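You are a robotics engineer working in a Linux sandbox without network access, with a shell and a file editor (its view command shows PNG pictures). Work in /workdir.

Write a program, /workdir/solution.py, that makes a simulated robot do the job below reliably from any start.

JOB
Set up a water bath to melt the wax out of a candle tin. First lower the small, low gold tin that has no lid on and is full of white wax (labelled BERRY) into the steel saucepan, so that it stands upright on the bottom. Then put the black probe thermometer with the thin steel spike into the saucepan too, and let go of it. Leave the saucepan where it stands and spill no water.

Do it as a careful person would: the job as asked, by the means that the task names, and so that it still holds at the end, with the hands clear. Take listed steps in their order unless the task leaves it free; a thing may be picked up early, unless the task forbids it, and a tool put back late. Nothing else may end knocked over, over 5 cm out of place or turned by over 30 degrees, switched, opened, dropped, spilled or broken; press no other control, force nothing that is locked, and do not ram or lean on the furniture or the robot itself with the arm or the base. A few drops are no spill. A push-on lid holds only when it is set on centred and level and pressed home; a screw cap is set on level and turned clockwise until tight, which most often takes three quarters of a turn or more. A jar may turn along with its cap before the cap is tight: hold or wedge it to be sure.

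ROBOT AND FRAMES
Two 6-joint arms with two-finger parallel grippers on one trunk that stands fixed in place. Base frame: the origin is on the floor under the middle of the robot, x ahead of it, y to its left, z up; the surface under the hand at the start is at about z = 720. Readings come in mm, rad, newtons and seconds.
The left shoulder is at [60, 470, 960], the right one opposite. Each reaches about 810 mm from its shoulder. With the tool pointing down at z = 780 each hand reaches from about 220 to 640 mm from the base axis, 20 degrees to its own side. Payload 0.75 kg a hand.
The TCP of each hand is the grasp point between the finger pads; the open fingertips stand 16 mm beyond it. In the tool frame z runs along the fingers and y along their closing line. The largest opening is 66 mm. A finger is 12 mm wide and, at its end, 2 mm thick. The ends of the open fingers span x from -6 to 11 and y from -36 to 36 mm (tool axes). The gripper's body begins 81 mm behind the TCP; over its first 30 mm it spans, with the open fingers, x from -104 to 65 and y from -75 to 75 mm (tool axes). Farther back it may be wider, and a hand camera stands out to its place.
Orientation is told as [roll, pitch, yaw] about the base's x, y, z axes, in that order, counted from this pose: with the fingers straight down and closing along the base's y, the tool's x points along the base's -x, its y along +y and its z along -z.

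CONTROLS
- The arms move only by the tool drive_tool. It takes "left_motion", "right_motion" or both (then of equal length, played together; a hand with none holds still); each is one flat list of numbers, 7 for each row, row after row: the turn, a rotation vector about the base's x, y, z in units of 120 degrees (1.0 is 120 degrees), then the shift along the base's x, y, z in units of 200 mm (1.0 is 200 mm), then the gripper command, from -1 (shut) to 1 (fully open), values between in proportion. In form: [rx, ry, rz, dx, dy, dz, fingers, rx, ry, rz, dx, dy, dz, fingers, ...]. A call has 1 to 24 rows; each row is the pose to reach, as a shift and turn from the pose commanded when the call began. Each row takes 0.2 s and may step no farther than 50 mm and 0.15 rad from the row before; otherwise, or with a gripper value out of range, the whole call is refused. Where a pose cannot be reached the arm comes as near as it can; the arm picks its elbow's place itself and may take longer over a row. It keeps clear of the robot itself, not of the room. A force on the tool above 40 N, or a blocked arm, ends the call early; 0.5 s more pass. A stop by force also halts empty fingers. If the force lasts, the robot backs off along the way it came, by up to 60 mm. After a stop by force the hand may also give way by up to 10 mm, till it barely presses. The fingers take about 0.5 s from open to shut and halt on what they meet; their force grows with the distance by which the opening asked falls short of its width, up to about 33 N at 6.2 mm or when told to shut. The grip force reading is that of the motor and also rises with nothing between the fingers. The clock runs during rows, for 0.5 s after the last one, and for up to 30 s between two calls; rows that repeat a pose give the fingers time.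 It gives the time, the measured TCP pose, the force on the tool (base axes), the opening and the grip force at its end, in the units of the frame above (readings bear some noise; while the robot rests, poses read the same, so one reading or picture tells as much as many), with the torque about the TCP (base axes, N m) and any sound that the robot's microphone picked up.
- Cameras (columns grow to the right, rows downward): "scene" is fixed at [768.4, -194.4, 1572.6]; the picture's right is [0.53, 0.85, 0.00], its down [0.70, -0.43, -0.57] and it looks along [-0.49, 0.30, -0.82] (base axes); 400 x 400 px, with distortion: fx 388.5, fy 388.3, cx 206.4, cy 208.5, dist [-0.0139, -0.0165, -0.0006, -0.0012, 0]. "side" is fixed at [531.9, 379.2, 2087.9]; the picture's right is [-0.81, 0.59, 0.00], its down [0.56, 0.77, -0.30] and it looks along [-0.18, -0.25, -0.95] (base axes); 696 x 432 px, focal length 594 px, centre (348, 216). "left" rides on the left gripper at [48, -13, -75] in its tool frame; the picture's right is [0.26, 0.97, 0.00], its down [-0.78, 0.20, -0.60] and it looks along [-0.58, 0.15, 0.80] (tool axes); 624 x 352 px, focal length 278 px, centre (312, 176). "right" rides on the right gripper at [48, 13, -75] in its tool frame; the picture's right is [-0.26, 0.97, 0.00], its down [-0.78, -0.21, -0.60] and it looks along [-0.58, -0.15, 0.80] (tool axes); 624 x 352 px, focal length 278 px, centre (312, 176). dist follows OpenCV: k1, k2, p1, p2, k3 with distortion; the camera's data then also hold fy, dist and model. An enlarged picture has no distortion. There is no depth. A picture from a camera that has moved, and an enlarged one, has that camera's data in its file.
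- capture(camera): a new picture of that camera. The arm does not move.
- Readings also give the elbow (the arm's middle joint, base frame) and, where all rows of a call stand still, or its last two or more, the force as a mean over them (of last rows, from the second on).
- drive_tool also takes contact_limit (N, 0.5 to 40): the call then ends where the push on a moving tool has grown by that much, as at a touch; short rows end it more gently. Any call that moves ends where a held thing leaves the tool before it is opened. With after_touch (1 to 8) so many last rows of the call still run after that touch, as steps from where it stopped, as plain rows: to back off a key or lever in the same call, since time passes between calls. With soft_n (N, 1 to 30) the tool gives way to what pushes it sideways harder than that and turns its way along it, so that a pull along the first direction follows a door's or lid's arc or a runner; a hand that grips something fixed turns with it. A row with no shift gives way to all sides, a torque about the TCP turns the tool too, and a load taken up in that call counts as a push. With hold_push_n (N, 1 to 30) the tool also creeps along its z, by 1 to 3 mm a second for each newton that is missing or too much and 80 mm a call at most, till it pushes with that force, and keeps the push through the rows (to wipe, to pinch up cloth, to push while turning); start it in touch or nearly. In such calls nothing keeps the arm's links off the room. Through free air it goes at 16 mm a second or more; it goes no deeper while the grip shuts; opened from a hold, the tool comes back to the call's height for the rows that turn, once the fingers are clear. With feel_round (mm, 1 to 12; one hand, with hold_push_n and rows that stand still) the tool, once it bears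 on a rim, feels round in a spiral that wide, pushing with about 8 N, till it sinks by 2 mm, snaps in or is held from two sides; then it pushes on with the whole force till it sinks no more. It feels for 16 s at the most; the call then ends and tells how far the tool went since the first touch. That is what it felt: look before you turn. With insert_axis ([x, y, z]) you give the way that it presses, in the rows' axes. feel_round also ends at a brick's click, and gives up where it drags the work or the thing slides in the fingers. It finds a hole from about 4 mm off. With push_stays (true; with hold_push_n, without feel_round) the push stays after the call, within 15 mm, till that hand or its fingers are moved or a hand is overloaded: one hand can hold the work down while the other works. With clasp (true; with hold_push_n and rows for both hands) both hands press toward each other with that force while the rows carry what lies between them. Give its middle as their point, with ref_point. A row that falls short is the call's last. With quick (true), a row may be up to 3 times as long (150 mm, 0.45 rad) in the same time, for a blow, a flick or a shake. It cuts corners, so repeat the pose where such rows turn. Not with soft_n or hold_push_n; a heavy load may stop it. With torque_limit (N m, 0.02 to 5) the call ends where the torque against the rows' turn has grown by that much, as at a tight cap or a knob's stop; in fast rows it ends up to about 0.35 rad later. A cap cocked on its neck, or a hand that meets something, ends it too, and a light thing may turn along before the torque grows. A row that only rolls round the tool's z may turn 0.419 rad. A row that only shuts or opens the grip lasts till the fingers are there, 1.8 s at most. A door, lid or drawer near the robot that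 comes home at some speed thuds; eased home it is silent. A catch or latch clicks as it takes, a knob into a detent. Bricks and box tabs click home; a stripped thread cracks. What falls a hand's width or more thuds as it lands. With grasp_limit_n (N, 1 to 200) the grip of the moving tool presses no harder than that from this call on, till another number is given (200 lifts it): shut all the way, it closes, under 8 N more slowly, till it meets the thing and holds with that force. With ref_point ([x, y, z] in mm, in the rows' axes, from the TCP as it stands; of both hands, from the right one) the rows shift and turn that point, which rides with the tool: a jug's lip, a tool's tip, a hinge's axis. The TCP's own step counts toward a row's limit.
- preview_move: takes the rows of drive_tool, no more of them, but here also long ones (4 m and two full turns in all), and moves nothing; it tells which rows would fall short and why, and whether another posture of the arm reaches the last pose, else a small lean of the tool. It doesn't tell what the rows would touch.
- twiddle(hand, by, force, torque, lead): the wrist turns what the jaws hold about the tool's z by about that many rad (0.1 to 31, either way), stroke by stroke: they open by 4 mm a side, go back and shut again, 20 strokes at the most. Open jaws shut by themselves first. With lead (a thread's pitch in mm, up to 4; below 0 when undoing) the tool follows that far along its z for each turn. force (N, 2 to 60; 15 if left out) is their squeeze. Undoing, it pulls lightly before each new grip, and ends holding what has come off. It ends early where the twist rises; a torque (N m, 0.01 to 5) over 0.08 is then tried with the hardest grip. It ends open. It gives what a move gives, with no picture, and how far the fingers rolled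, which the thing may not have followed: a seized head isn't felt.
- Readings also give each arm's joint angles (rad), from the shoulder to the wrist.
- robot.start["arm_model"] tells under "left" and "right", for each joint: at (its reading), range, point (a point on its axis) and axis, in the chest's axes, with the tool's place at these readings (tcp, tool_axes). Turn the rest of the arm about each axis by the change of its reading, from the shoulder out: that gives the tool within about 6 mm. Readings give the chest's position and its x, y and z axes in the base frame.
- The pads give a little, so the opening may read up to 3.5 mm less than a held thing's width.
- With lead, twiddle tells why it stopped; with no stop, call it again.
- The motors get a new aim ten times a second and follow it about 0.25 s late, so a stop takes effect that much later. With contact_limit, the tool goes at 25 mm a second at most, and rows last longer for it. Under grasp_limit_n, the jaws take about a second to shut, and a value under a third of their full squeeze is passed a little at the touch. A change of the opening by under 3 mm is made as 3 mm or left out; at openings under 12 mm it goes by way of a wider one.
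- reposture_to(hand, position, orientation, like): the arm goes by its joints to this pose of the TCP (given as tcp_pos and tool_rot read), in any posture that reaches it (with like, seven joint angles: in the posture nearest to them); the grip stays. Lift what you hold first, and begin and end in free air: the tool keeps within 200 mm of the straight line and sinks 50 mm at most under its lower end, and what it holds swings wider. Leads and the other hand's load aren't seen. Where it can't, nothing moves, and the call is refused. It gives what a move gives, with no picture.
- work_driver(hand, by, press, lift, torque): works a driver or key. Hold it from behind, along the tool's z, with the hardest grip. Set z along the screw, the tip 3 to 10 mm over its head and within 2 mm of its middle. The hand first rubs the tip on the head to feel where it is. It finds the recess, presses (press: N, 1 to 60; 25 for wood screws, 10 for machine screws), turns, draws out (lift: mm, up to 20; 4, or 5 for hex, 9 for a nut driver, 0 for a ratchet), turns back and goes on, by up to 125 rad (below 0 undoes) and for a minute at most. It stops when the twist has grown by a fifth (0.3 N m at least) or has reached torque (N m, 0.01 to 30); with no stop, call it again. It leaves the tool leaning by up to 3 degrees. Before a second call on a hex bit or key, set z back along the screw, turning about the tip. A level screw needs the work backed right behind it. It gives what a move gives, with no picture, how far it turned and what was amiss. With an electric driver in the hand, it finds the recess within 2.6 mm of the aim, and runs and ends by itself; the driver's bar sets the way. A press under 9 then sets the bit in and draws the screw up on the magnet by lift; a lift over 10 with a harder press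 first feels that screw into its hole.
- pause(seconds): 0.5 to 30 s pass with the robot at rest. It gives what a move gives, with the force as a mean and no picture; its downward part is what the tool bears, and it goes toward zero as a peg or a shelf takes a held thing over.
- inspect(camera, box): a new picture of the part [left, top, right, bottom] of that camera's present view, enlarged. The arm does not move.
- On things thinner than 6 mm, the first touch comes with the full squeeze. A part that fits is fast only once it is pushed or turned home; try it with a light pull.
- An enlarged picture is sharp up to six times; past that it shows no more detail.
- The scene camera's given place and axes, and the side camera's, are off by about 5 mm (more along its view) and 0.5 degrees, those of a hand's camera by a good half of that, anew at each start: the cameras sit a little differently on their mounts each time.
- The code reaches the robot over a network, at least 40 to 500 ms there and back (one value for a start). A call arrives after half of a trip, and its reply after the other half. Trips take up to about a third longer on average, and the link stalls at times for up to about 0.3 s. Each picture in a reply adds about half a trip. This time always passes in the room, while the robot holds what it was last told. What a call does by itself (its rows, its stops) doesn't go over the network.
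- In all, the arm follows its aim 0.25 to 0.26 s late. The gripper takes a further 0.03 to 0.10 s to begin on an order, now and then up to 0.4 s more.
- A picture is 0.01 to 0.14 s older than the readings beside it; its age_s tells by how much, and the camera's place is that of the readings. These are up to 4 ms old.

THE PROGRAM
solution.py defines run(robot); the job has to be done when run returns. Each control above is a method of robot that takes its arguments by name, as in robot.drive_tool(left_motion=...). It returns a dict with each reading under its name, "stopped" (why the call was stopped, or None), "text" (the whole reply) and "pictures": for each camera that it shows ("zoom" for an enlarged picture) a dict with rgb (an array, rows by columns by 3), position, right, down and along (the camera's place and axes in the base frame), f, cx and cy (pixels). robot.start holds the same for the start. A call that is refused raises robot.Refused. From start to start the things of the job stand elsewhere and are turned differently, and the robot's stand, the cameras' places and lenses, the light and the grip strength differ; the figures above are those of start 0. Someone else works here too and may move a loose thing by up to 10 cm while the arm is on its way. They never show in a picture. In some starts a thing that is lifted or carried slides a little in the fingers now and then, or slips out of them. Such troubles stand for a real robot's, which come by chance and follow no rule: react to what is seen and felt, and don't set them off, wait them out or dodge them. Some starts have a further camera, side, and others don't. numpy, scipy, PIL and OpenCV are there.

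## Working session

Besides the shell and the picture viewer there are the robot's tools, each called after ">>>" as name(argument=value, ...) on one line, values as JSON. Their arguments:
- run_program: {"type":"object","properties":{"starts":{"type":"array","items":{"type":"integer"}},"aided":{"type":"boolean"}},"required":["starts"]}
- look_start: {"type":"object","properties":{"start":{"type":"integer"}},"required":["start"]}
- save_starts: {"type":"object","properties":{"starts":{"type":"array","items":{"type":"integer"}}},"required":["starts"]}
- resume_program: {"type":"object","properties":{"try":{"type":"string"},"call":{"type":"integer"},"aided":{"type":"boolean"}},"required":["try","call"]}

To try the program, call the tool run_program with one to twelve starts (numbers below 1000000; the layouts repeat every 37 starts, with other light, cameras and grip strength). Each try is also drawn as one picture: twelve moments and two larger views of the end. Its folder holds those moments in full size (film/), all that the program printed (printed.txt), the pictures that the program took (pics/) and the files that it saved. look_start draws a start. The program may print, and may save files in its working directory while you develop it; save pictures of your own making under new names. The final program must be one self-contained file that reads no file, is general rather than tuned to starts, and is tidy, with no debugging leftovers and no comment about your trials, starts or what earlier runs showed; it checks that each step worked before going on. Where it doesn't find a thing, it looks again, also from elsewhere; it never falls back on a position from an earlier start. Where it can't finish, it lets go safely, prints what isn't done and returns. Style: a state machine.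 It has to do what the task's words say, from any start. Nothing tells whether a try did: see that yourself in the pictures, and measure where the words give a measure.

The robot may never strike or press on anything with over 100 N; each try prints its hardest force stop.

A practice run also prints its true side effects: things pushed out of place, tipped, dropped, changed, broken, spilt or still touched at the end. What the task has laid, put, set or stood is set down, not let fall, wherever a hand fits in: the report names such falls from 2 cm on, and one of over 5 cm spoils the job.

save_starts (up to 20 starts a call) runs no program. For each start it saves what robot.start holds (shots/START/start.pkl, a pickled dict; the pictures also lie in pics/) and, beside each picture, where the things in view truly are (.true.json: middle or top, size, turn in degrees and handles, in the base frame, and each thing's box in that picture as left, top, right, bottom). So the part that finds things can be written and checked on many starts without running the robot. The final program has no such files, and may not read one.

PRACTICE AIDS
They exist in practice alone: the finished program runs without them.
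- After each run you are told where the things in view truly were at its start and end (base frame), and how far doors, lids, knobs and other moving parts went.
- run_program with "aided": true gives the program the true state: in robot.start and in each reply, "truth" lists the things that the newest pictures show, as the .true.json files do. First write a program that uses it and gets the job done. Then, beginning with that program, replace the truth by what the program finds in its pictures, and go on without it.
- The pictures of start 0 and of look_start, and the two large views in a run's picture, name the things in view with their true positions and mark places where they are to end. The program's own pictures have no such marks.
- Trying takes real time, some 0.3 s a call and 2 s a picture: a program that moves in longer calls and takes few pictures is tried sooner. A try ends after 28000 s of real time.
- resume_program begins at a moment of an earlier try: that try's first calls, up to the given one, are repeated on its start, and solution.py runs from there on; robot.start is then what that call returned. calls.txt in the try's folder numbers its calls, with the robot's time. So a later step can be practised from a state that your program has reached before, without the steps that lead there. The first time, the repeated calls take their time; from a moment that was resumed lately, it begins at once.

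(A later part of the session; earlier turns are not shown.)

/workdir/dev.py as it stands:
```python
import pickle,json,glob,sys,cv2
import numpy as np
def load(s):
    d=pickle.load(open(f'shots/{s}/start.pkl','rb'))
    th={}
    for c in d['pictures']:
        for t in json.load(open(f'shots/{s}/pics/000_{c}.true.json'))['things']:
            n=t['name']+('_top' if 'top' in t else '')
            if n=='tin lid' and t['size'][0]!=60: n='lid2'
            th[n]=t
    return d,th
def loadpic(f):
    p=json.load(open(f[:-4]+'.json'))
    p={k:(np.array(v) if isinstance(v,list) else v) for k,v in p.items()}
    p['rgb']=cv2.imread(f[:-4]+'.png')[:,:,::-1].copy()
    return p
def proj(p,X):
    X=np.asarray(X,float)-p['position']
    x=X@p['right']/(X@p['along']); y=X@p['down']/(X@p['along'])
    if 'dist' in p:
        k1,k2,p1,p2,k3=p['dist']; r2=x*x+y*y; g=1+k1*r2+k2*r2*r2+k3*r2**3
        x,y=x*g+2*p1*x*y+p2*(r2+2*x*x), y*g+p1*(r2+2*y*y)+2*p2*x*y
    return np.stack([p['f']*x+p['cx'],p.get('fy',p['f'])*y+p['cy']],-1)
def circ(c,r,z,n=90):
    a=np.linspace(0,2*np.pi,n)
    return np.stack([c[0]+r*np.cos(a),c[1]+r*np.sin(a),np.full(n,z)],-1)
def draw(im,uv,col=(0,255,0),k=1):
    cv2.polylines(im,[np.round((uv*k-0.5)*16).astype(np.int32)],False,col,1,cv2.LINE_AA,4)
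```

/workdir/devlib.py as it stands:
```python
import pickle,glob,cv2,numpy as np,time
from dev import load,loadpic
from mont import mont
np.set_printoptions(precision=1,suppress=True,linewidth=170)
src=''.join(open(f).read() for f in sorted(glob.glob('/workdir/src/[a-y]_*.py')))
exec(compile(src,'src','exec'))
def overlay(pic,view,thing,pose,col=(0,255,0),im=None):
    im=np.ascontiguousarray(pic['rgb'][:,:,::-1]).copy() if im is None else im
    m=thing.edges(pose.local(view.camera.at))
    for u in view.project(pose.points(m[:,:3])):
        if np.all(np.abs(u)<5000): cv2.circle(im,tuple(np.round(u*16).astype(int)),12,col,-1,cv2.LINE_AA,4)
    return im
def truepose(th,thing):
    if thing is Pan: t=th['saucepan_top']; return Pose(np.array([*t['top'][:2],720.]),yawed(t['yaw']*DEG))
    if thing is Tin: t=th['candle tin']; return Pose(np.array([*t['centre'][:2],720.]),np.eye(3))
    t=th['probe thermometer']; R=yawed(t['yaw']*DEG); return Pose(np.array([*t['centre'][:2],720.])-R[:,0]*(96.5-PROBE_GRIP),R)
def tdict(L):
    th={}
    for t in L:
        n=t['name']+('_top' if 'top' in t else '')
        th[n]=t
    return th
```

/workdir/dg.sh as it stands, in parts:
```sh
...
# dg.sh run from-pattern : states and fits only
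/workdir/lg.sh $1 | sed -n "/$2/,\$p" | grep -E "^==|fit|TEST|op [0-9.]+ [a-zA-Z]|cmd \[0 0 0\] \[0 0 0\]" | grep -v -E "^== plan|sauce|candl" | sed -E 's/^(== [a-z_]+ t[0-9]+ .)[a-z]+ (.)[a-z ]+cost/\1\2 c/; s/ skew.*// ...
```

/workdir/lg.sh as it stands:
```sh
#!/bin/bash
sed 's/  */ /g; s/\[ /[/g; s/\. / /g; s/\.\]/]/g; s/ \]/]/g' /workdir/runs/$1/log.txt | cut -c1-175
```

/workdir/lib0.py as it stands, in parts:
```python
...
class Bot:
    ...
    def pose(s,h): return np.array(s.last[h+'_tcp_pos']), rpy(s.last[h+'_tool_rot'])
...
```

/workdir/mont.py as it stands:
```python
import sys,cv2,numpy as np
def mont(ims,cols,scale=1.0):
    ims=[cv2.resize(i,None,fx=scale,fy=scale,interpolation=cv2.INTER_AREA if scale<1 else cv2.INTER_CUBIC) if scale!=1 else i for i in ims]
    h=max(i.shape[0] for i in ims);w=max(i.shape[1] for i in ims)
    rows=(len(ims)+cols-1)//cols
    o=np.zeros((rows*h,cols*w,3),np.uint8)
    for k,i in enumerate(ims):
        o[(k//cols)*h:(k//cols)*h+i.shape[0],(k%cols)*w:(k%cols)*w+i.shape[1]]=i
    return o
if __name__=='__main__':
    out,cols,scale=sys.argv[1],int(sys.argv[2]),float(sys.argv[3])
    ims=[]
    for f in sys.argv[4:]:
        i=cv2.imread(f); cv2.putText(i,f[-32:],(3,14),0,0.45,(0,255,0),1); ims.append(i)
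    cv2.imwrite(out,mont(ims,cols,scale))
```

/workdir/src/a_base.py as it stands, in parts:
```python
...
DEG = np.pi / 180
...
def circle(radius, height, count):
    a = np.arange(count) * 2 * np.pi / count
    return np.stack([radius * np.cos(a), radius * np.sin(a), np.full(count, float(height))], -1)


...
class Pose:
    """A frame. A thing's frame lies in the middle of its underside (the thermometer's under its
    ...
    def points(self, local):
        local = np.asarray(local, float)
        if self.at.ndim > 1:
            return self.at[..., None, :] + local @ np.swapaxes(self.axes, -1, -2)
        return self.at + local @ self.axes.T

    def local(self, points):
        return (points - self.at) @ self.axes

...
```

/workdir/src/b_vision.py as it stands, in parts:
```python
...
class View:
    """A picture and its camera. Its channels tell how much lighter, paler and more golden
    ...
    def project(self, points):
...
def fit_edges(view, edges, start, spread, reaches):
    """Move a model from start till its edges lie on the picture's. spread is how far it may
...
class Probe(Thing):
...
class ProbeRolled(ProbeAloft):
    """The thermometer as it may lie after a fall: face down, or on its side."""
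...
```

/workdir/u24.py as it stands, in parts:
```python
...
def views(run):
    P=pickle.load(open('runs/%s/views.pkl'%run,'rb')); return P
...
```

```bash
cd /workdir && ./lg.sh 023_start28 | sed -n '/== approach/,$p' | grep -v "^== plan" | sed -E 's/^(== [a-z_]+ t[0-9]+ .)[a-z]+ (.)[a-z ]+cost/\1\2 c/' | cut -c1-140; cd runs/023_start28; python3 /workdir/mont.py /workdir/v/m1.png 3 0.68 o010.jpg o012.jpg o013.jpg o014.jpg o015.jpg o016.jpg
```

```text
== approach t161 lt c 6.9 src [317.4 -62 720] hold [-0.9 -0.9 21.6] [4.9 -21 0.9] place [244 164.5 797.9] 0 skew [1.7 -1.1 0]
 l t165 cmd [-30.2 -237.5 -42] [-12.9 -15.6 49.9] got [-30.6 -233 -38.3] [-14.5 -17.4 49.1] at [256 -37.1 888.7] F [-5 21 -1] op 50.0 
 l t166 cmd [0.4 -4.5 -53.7] [-1.4 1.4 -0] got [0.2 -10.3 -48] [-2 0.8 -0.2] at [256.2 -47.4 840.7] F [0 -4 5] op 50.0 
 l t167 cmd [0.2 5.8 -5.7] [0.6 0.6 0] got [1.1 7.4 -11.7] [0.6 0.7 0.1] at [257.3 -40 829] F [2 -8 2] op 50.0 
 fit o009 therm NO sup 0.03 seen 1.00 [320 -54.7 717.7] d [2.6 7.2 -2.3] n [0 0] yaw -28
 fit o009 therm NO sup 0.04 seen 0.75 [320.9 -55 718.1] d [3.5 7 -1.9] n [0 0] yaw 156
 fit o009 therm ok sup 0.73 seen 1.00 [333.6 -40.6 723.1] d [-5.8 -0.7 3.1] n [0 0] yaw -28
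 l t170 cmd [52 4.8 -23.9] [-0.2 -0 -0.2] got [50.1 9 -22.8] [0.8 0.3 0.1] at [307.4 -31 806.2] F [-6 18 3] op 50.0 
 fit o010 therm ok sup 0.82 seen 1.00 [341.2 -43.2 713.5] d [7.5 -2.6 -9.5] n [-4.7 2.6] yaw -29
 l t172 cmd [13.6 -5.1 -44.2] [-3.4 -5.1 -1.6] got [14 -10.2 -39.8] [-4.2 -5 -2.2] at [321.4 -41.2 766.4] F [1 -4 4] op 50.0 
 l t172 cmd [-0.4 5.1 -4.4] [0.7 0.1 0.5] got [0.1 4.8 -5.1] [0.2 -0.2 0.7] at [321.5 -36.4 761.3] F [2 -5 5] op 50.0 
 fit o011 therm ok sup 0.64 seen 1.00 [333.6 -40 717.1] d [0 -1 6.4] n [-0.5 0.3] yaw -30
 fit o011 therm ok sup 0.76 seen 1.00 [336.6 -41.2 715.9] d [3.1 -2.3 5.2] n [1.6 -0.9] yaw -29
 fit o011 therm ok sup 0.75 seen 1.00 [337.3 -41.5 715.5] d [-4.2 -0.5 4.8] n [1 -0.6] yaw -29
 l t175 cmd [12.3 -5.1 -15.9] [1.4 1.8 0.3] got [10.1 0 -19.2] [1.8 1.9 0.3] at [331.6 -36.4 742.1] F [-8 19 5] op 50.0 
 l t176 cmd [2.9 -5.3 1.6] [-0.4 -0.1 0.1] got [3.8 -5.3 2.2] [-0 0 0.4] at [335.4 -41.7 744.3] F [-9 20 6] op 50.0 
 l t177 cmd [-0 -0 -3] [0 0 0] got [0.1 0 -3.3] [0.2 0 0] at [335.5 -41.7 741] F [-8 19 6] op 50.0 
 l t178 cmd [-0 -0 -3] [0 0 0] got [0 -0.3 -0.4] [-0.1 0 0.1] at [335.5 -42 740.6] F [-6 11 8] op 49.8 
 l t179 cmd [-0 -0 -2.6] [0 0 0] got [0.1 -0.4 0] [-0.1 -0.1 -0] at [335.6 -42.4 740.6] F [-7 16 11] op 49.7 
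 l t179 cmd [0 0 2.9] [0 0 0] got [0.1 -0.1 0] [-0 0 0] at [335.7 -42.5 740.6] F [-8 17 8] op 49.8 
 fit o012 therm ok sup 0.68 seen 1.00 [337.1 -42.2 718.3] d [-0.8 -0.3 1.9] n [0 0] yaw -29
 fit o012 therm ok sup 0.68 seen 1.00 [337.1 -42.2 718.3] d [-0.8 -0.3 1.9] n [0 0] yaw -29
 fit o012 therm ok sup 0.68 seen 1.00 [337.1 -42.2 718.3] d [-4.8 -0.3 1.9] n [0 0] yaw -29
== grasp t179 lt c 6.9 src [337.1 -42.2 718.3] hold [-0.9 -0.9 21.6] [4.9 -21 0.9] place [244 164.5 797.9] 0 skew [-0.3 1.8 0]
 l t183 cmd [0 0 0] [0 0 0] got [0.2 -0.2 -1] [-0 0 0] at [335.9 -42.7 739.6] F [-4 8 5] op 15.8 
 l t184 cmd [0 0 35] [0 0 0] got [-1.3 3.9 13.2] [1.4 0.6 0] at [334.6 -38.8 752.8] F [8 -20 -9] op 15.8 
 l t185 cmd [1.3 -3.9 21.8] [-1.4 -0.6 -0] got [0.8 -1.7 17.2] [-0.4 -0.2 0.1] at [335.4 -40.5 770] F [2 -5 -9] op 15.8 
 fit o013 therm ok sup 0.51 seen 0.79 [338.5 -39.1 749.4] d [2.1 0.7 0.7] n [-0.6 -0.4] yaw -28
 fit o013 therm ok sup 0.52 seen 0.77 [339.4 -39.4 748.7] d [3.1 0.4 2.8] n [-1.1 -0.1] yaw -29
 fit o013 therm ok sup 0.71 seen 0.77 [341.4 -39.9 748.8] d [5 -0.2 0.1] n [5.2 -3.8] yaw -26
== bring t185 lt c 6.9 src [337.1 -42.2 718.3] hold [-7.4 -2.7 20.6] [4.4 -26.4 -1.3] place [244 164.5 797.9] 0 skew [-0.3 1.8 0]
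 l t187 cmd [0 0 115] [0 0 0] got [2.7 -6.1 112.8] [0 -0 0.3] at [338.1 -46.6 882.8] F [0 2 -8] op 15.8 
 l t189 cmd [-107.2 208.4 37.1] [3.5 23.2 25.1] got [-107.2 201.8 59] [2.8 20.5 25.2] at [230.9 155.2 941.8] F [7 -13 -2] op 15.7 
 fit o014 therm ok sup 0.52 seen 0.80 [228.7 157.4 915.4] d [0.4 -0.2 -4.7] n [25.9 0.5] yaw 1
 fit o014 therm ok sup 0.52 seen 0.84 [224.6 157.1 918.5] d [-3.7 -0.5 1.3] n [23.1 0.6] yaw -0
 fit o014 therm ok sup 0.51 seen 0.89 [224.1 157.2 920.6] d [-4.2 -0.5 0.6] n [19.7 0.5] yaw -2
 fit o014 sauce ok sup 0.95 seen 0.38 [298.7 149.9 719.5] d [-11.3 5.4 -2.1] n [2.7 -2.5] yaw 60
== set_down t189 lt c 6.9 src [337.1 -42.2 718.3] hold [-10 -2.3 24.6] [4.1 -26.5 -2.3] place [240.2 166.2 794] 0 skew [-0.3 1.8 0]
 l t192 cmd [12.4 8.6 -111.5] [0.3 2.1 -0.7] got [12.8 10.5 -98.6] [-1.1 1.7 0.1] at [243.7 165.7 843.2] F [1 -4 6] op 15.7 
 l t193 cmd [-0.4 -1.9 -12.9] [1.4 0.4 -0.7] got [-1.7 3.5 -16.8] [1.9 1 -0.1] at [242 169.2 826.4] F [-6 10 4] op 15.7 
 l t194 cmd [1.1 -5.1 -0.4] [-0.6 -0.6 -0.6] got [1.4 -5.4 -0.6] [-0.4 -0.3 -0.7] at [243.4 163.8 825.8] F [-5 11 3] op 15.7 
 fit o015 therm NO sup 0.35 seen 0.83 [237.9 166.2 802.4] d [-2.2 0 2.9] n [28.1 -0.2] yaw 0
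 fit o015 therm NO sup 0.40 seen 0.83 [237.2 166.3 802.6] d [-2.9 0.1 5.9] n [27.2 -0.2] yaw 0
 fit o015 therm ok sup 0.49 seen 0.83 [233.5 165.5 805.7] d [-6.6 -0.8 6.2] n [23.7 -0.3] yaw -2
 l t195 cmd [8.3 0.8 -2.5] [0.3 4.6 1.3] got [8.3 -0.6 -3] [-0 3.8 0.7] at [251.7 163.2 822.8] F [-8 11 0] op 15.7 
 fit o016 therm NO sup 0.46 seen 0.84 [237.7 163.9 808.5] d [-2.8 -0.9 5.1] n [29.2 0] yaw -0
 fit o016 therm NO sup 0.45 seen 0.84 [237.7 163.9 808.4] d [-2.8 -0.9 7.9] n [29.2 0] yaw -0
 fit o016 therm NO sup 0.43 seen 0.82 [239.5 164.7 805.5] d [-0.9 -0.1 2.1] n [28.7 0] yaw -1
 l t197 cmd [-0 -0 -3] [0 0 0] got [-0.2 0.1 -2.3] [0.2 0.4 0.2] at [251.5 163.3 820.5] F [-7 9 4] op 15.7 
 l t198 cmd [-0 -0 -2.2] [0 0 0] got [0.8 -0.9 -1.3] [-0.2 -0 -0] at [252.3 162.4 819.2] F [-4 4 4] op 15.7 
 l t198 cmd [-0 -0 -1.5] [0 0 0] got [1.1 0 -0.9] [-0 -0.1 -0] at [253.4 162.4 818.3] F [-2 3 5] op 15.7 
== release t198 lt c 6.9 src [337.1 -42.2 718.3] hold [0.8 -1.5 22.4] [4.2 -21.6 -1.1] place [240.2 166.2 794] 0 skew [-0.3 1.8 0]
 l t200 cmd [0 0 0] [0 0 0] got [0 0 -0.1] [-0.1 0.1 -0] at [253.4 162.4 818.2] F [0 0 -1] op 28.7 
 l t202 cmd [8.3 -4.3 69.4] [0 -0 0] got [3.6 -3 53.3] [1.7 1.1 -0.3] at [257 159.4 871.5] F [-2 1 -10] op 28.7 
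 l t203 cmd [4.7 -1.3 16.1] [-1.7 -1.1 0.2] got [4.7 -0.7 16.8] [-1.6 -1.1 0.6] at [261.7 158.7 888.3] F [-2 0 -9] op 28.7 
== check_pan t203 lt c 6.9 src [337.1 -42.2 718.3] hold [0.8 -1.5 22.4] [4.2 -21.6 -1.1] place [240.2 166.2 794] 0 skew [-0.3 1.8 0]
 l t204 cmd [-24.9 -9.8 38] [-3.6 -6.7 0.1] got [-19.8 -13.7 42.9] [-4.2 -7.1 -0.2] at [241.9 145 931.2] F [9 -13 0] op 65.7 
 l t204 cmd [-5.1 3.9 -4.9] [0.7 0.3 0.3] got [-5.3 4 -5] [0.5 0 0.3] at [236.6 149 926.2] F [9 -14 1] op 65.7 
 fit o017 sauce ok sup 0.94 seen 0.78 [298.5 148.9 720.1] d [-4.2 2.7 0.9] n [3.1 -1.5] yaw 60
 fit o017 candl ok sup 0.90 seen 1.00 [309.8 127.1 728.1] d [1.9 0.1 -1.7] n [-1.1 -0.2] yaw -0
 fit o017 therm ok sup 0.58 seen 1.00 [242.8 160.8 809] d [-5.9 -0.5 5.6] n [31.8 0.1] yaw 2
 fit o017 therm ok sup 0.61 seen 1.00 [249.2 163.6 794.7] d [-2.9 3.6 -1.3] n [29 -1.2] yaw 1
== finish t204 left [] cost 6.9 src [337.1 -42.2 718.3] hold [0.8 -1.5 22.4] [4.2 -21.6 -1.1] place [240.2 166.2 794] 0 skew [1.6 -1 0]
 l t208 cmd [63.6 321 103.8] [-0.1 2.4 2.2] got [60.6 318.3 110.1] [0.3 3.1 2.1] at [297.2 467.3 1036.3] F [-6 0 -7] op 65.7 
```

View /workdir/v/m1.png

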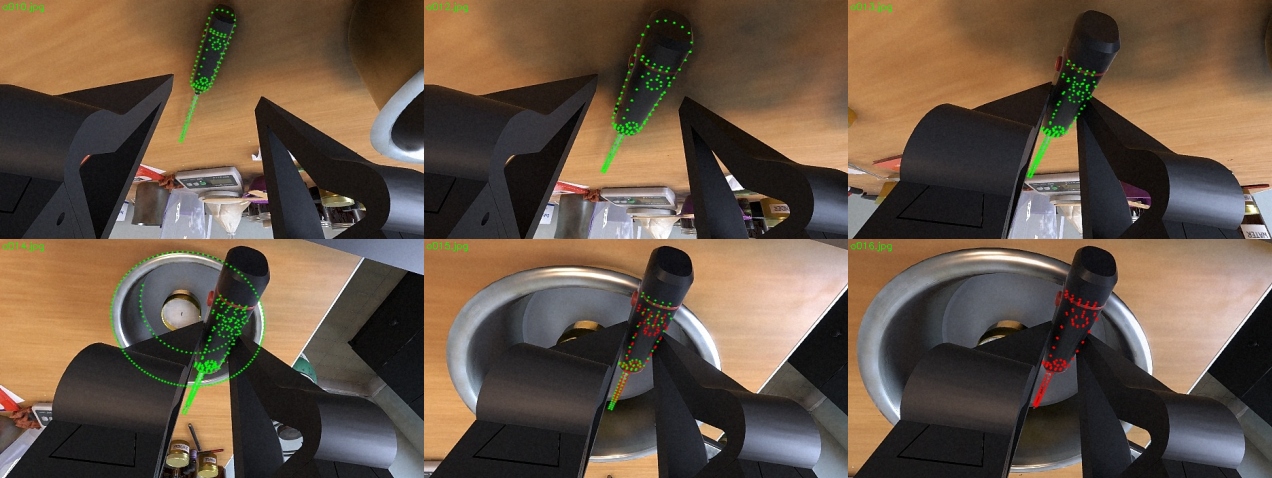

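```bash
cd /workdir && cat > u32.py <<'E'
from devlib import *
def getview(P,n):
    pic,at,ax,hid=P['views'][n-1]; return View(pic,Pose(at,ax),hid),pic
ims=[]
for run,n in (('023_start28',10),('023_start28',13),('023_start28',15)):
    P=pickle.load(open('runs/%s/views.pkl'%run,'rb')); v,pic=getview(P,n)
    c=[c for c in P['calls'] if c[0]==n and c[1].startswith('Probe')][0]; s=Pose(*c[4]); spread=c[3]
    e=partial(ProbeRolled.edges,girth=Probe.ON_SIDE); f=fit_edges(v,e,s,spread,Probe.reaches); print(n,f.support,f.pose.at,f.pose.axes[:2,2]/DEG)
    k=3.2; im=(255*(np.ascontiguousarray(pic['rgb'][:,:,::-1])/255.)**0.55).astype(np.uint8)[:250,250:410]; im=cv2.resize(im,None,fx=k,fy=k,interpolation=cv2.INTER_CUBIC)
    m=e(f.pose.local(v.camera.at))
    for u in v.project(f.pose.points(m[:,:3])): cv2.circle(im,tuple(np.round(((u-[250,0]+.5)*k-.5)*16).astype(int)),24,(0,255,0),-1,cv2.LINE_AA,4)
    ims.append(im)
cv2.imwrite('v/m1.png',mont(ims,3))
E
python3 u32.py
```

```text
10 0.7883649711221964 [342.4 -43.6 712.4] [-5.5  3. ]
13 0.7641924404089724 [329.9 -36.9 753.8] [ 3.3 -2.4]
15 0.32703999802300093 [234.3 165.8 806.3] [27.  -0.2]
```

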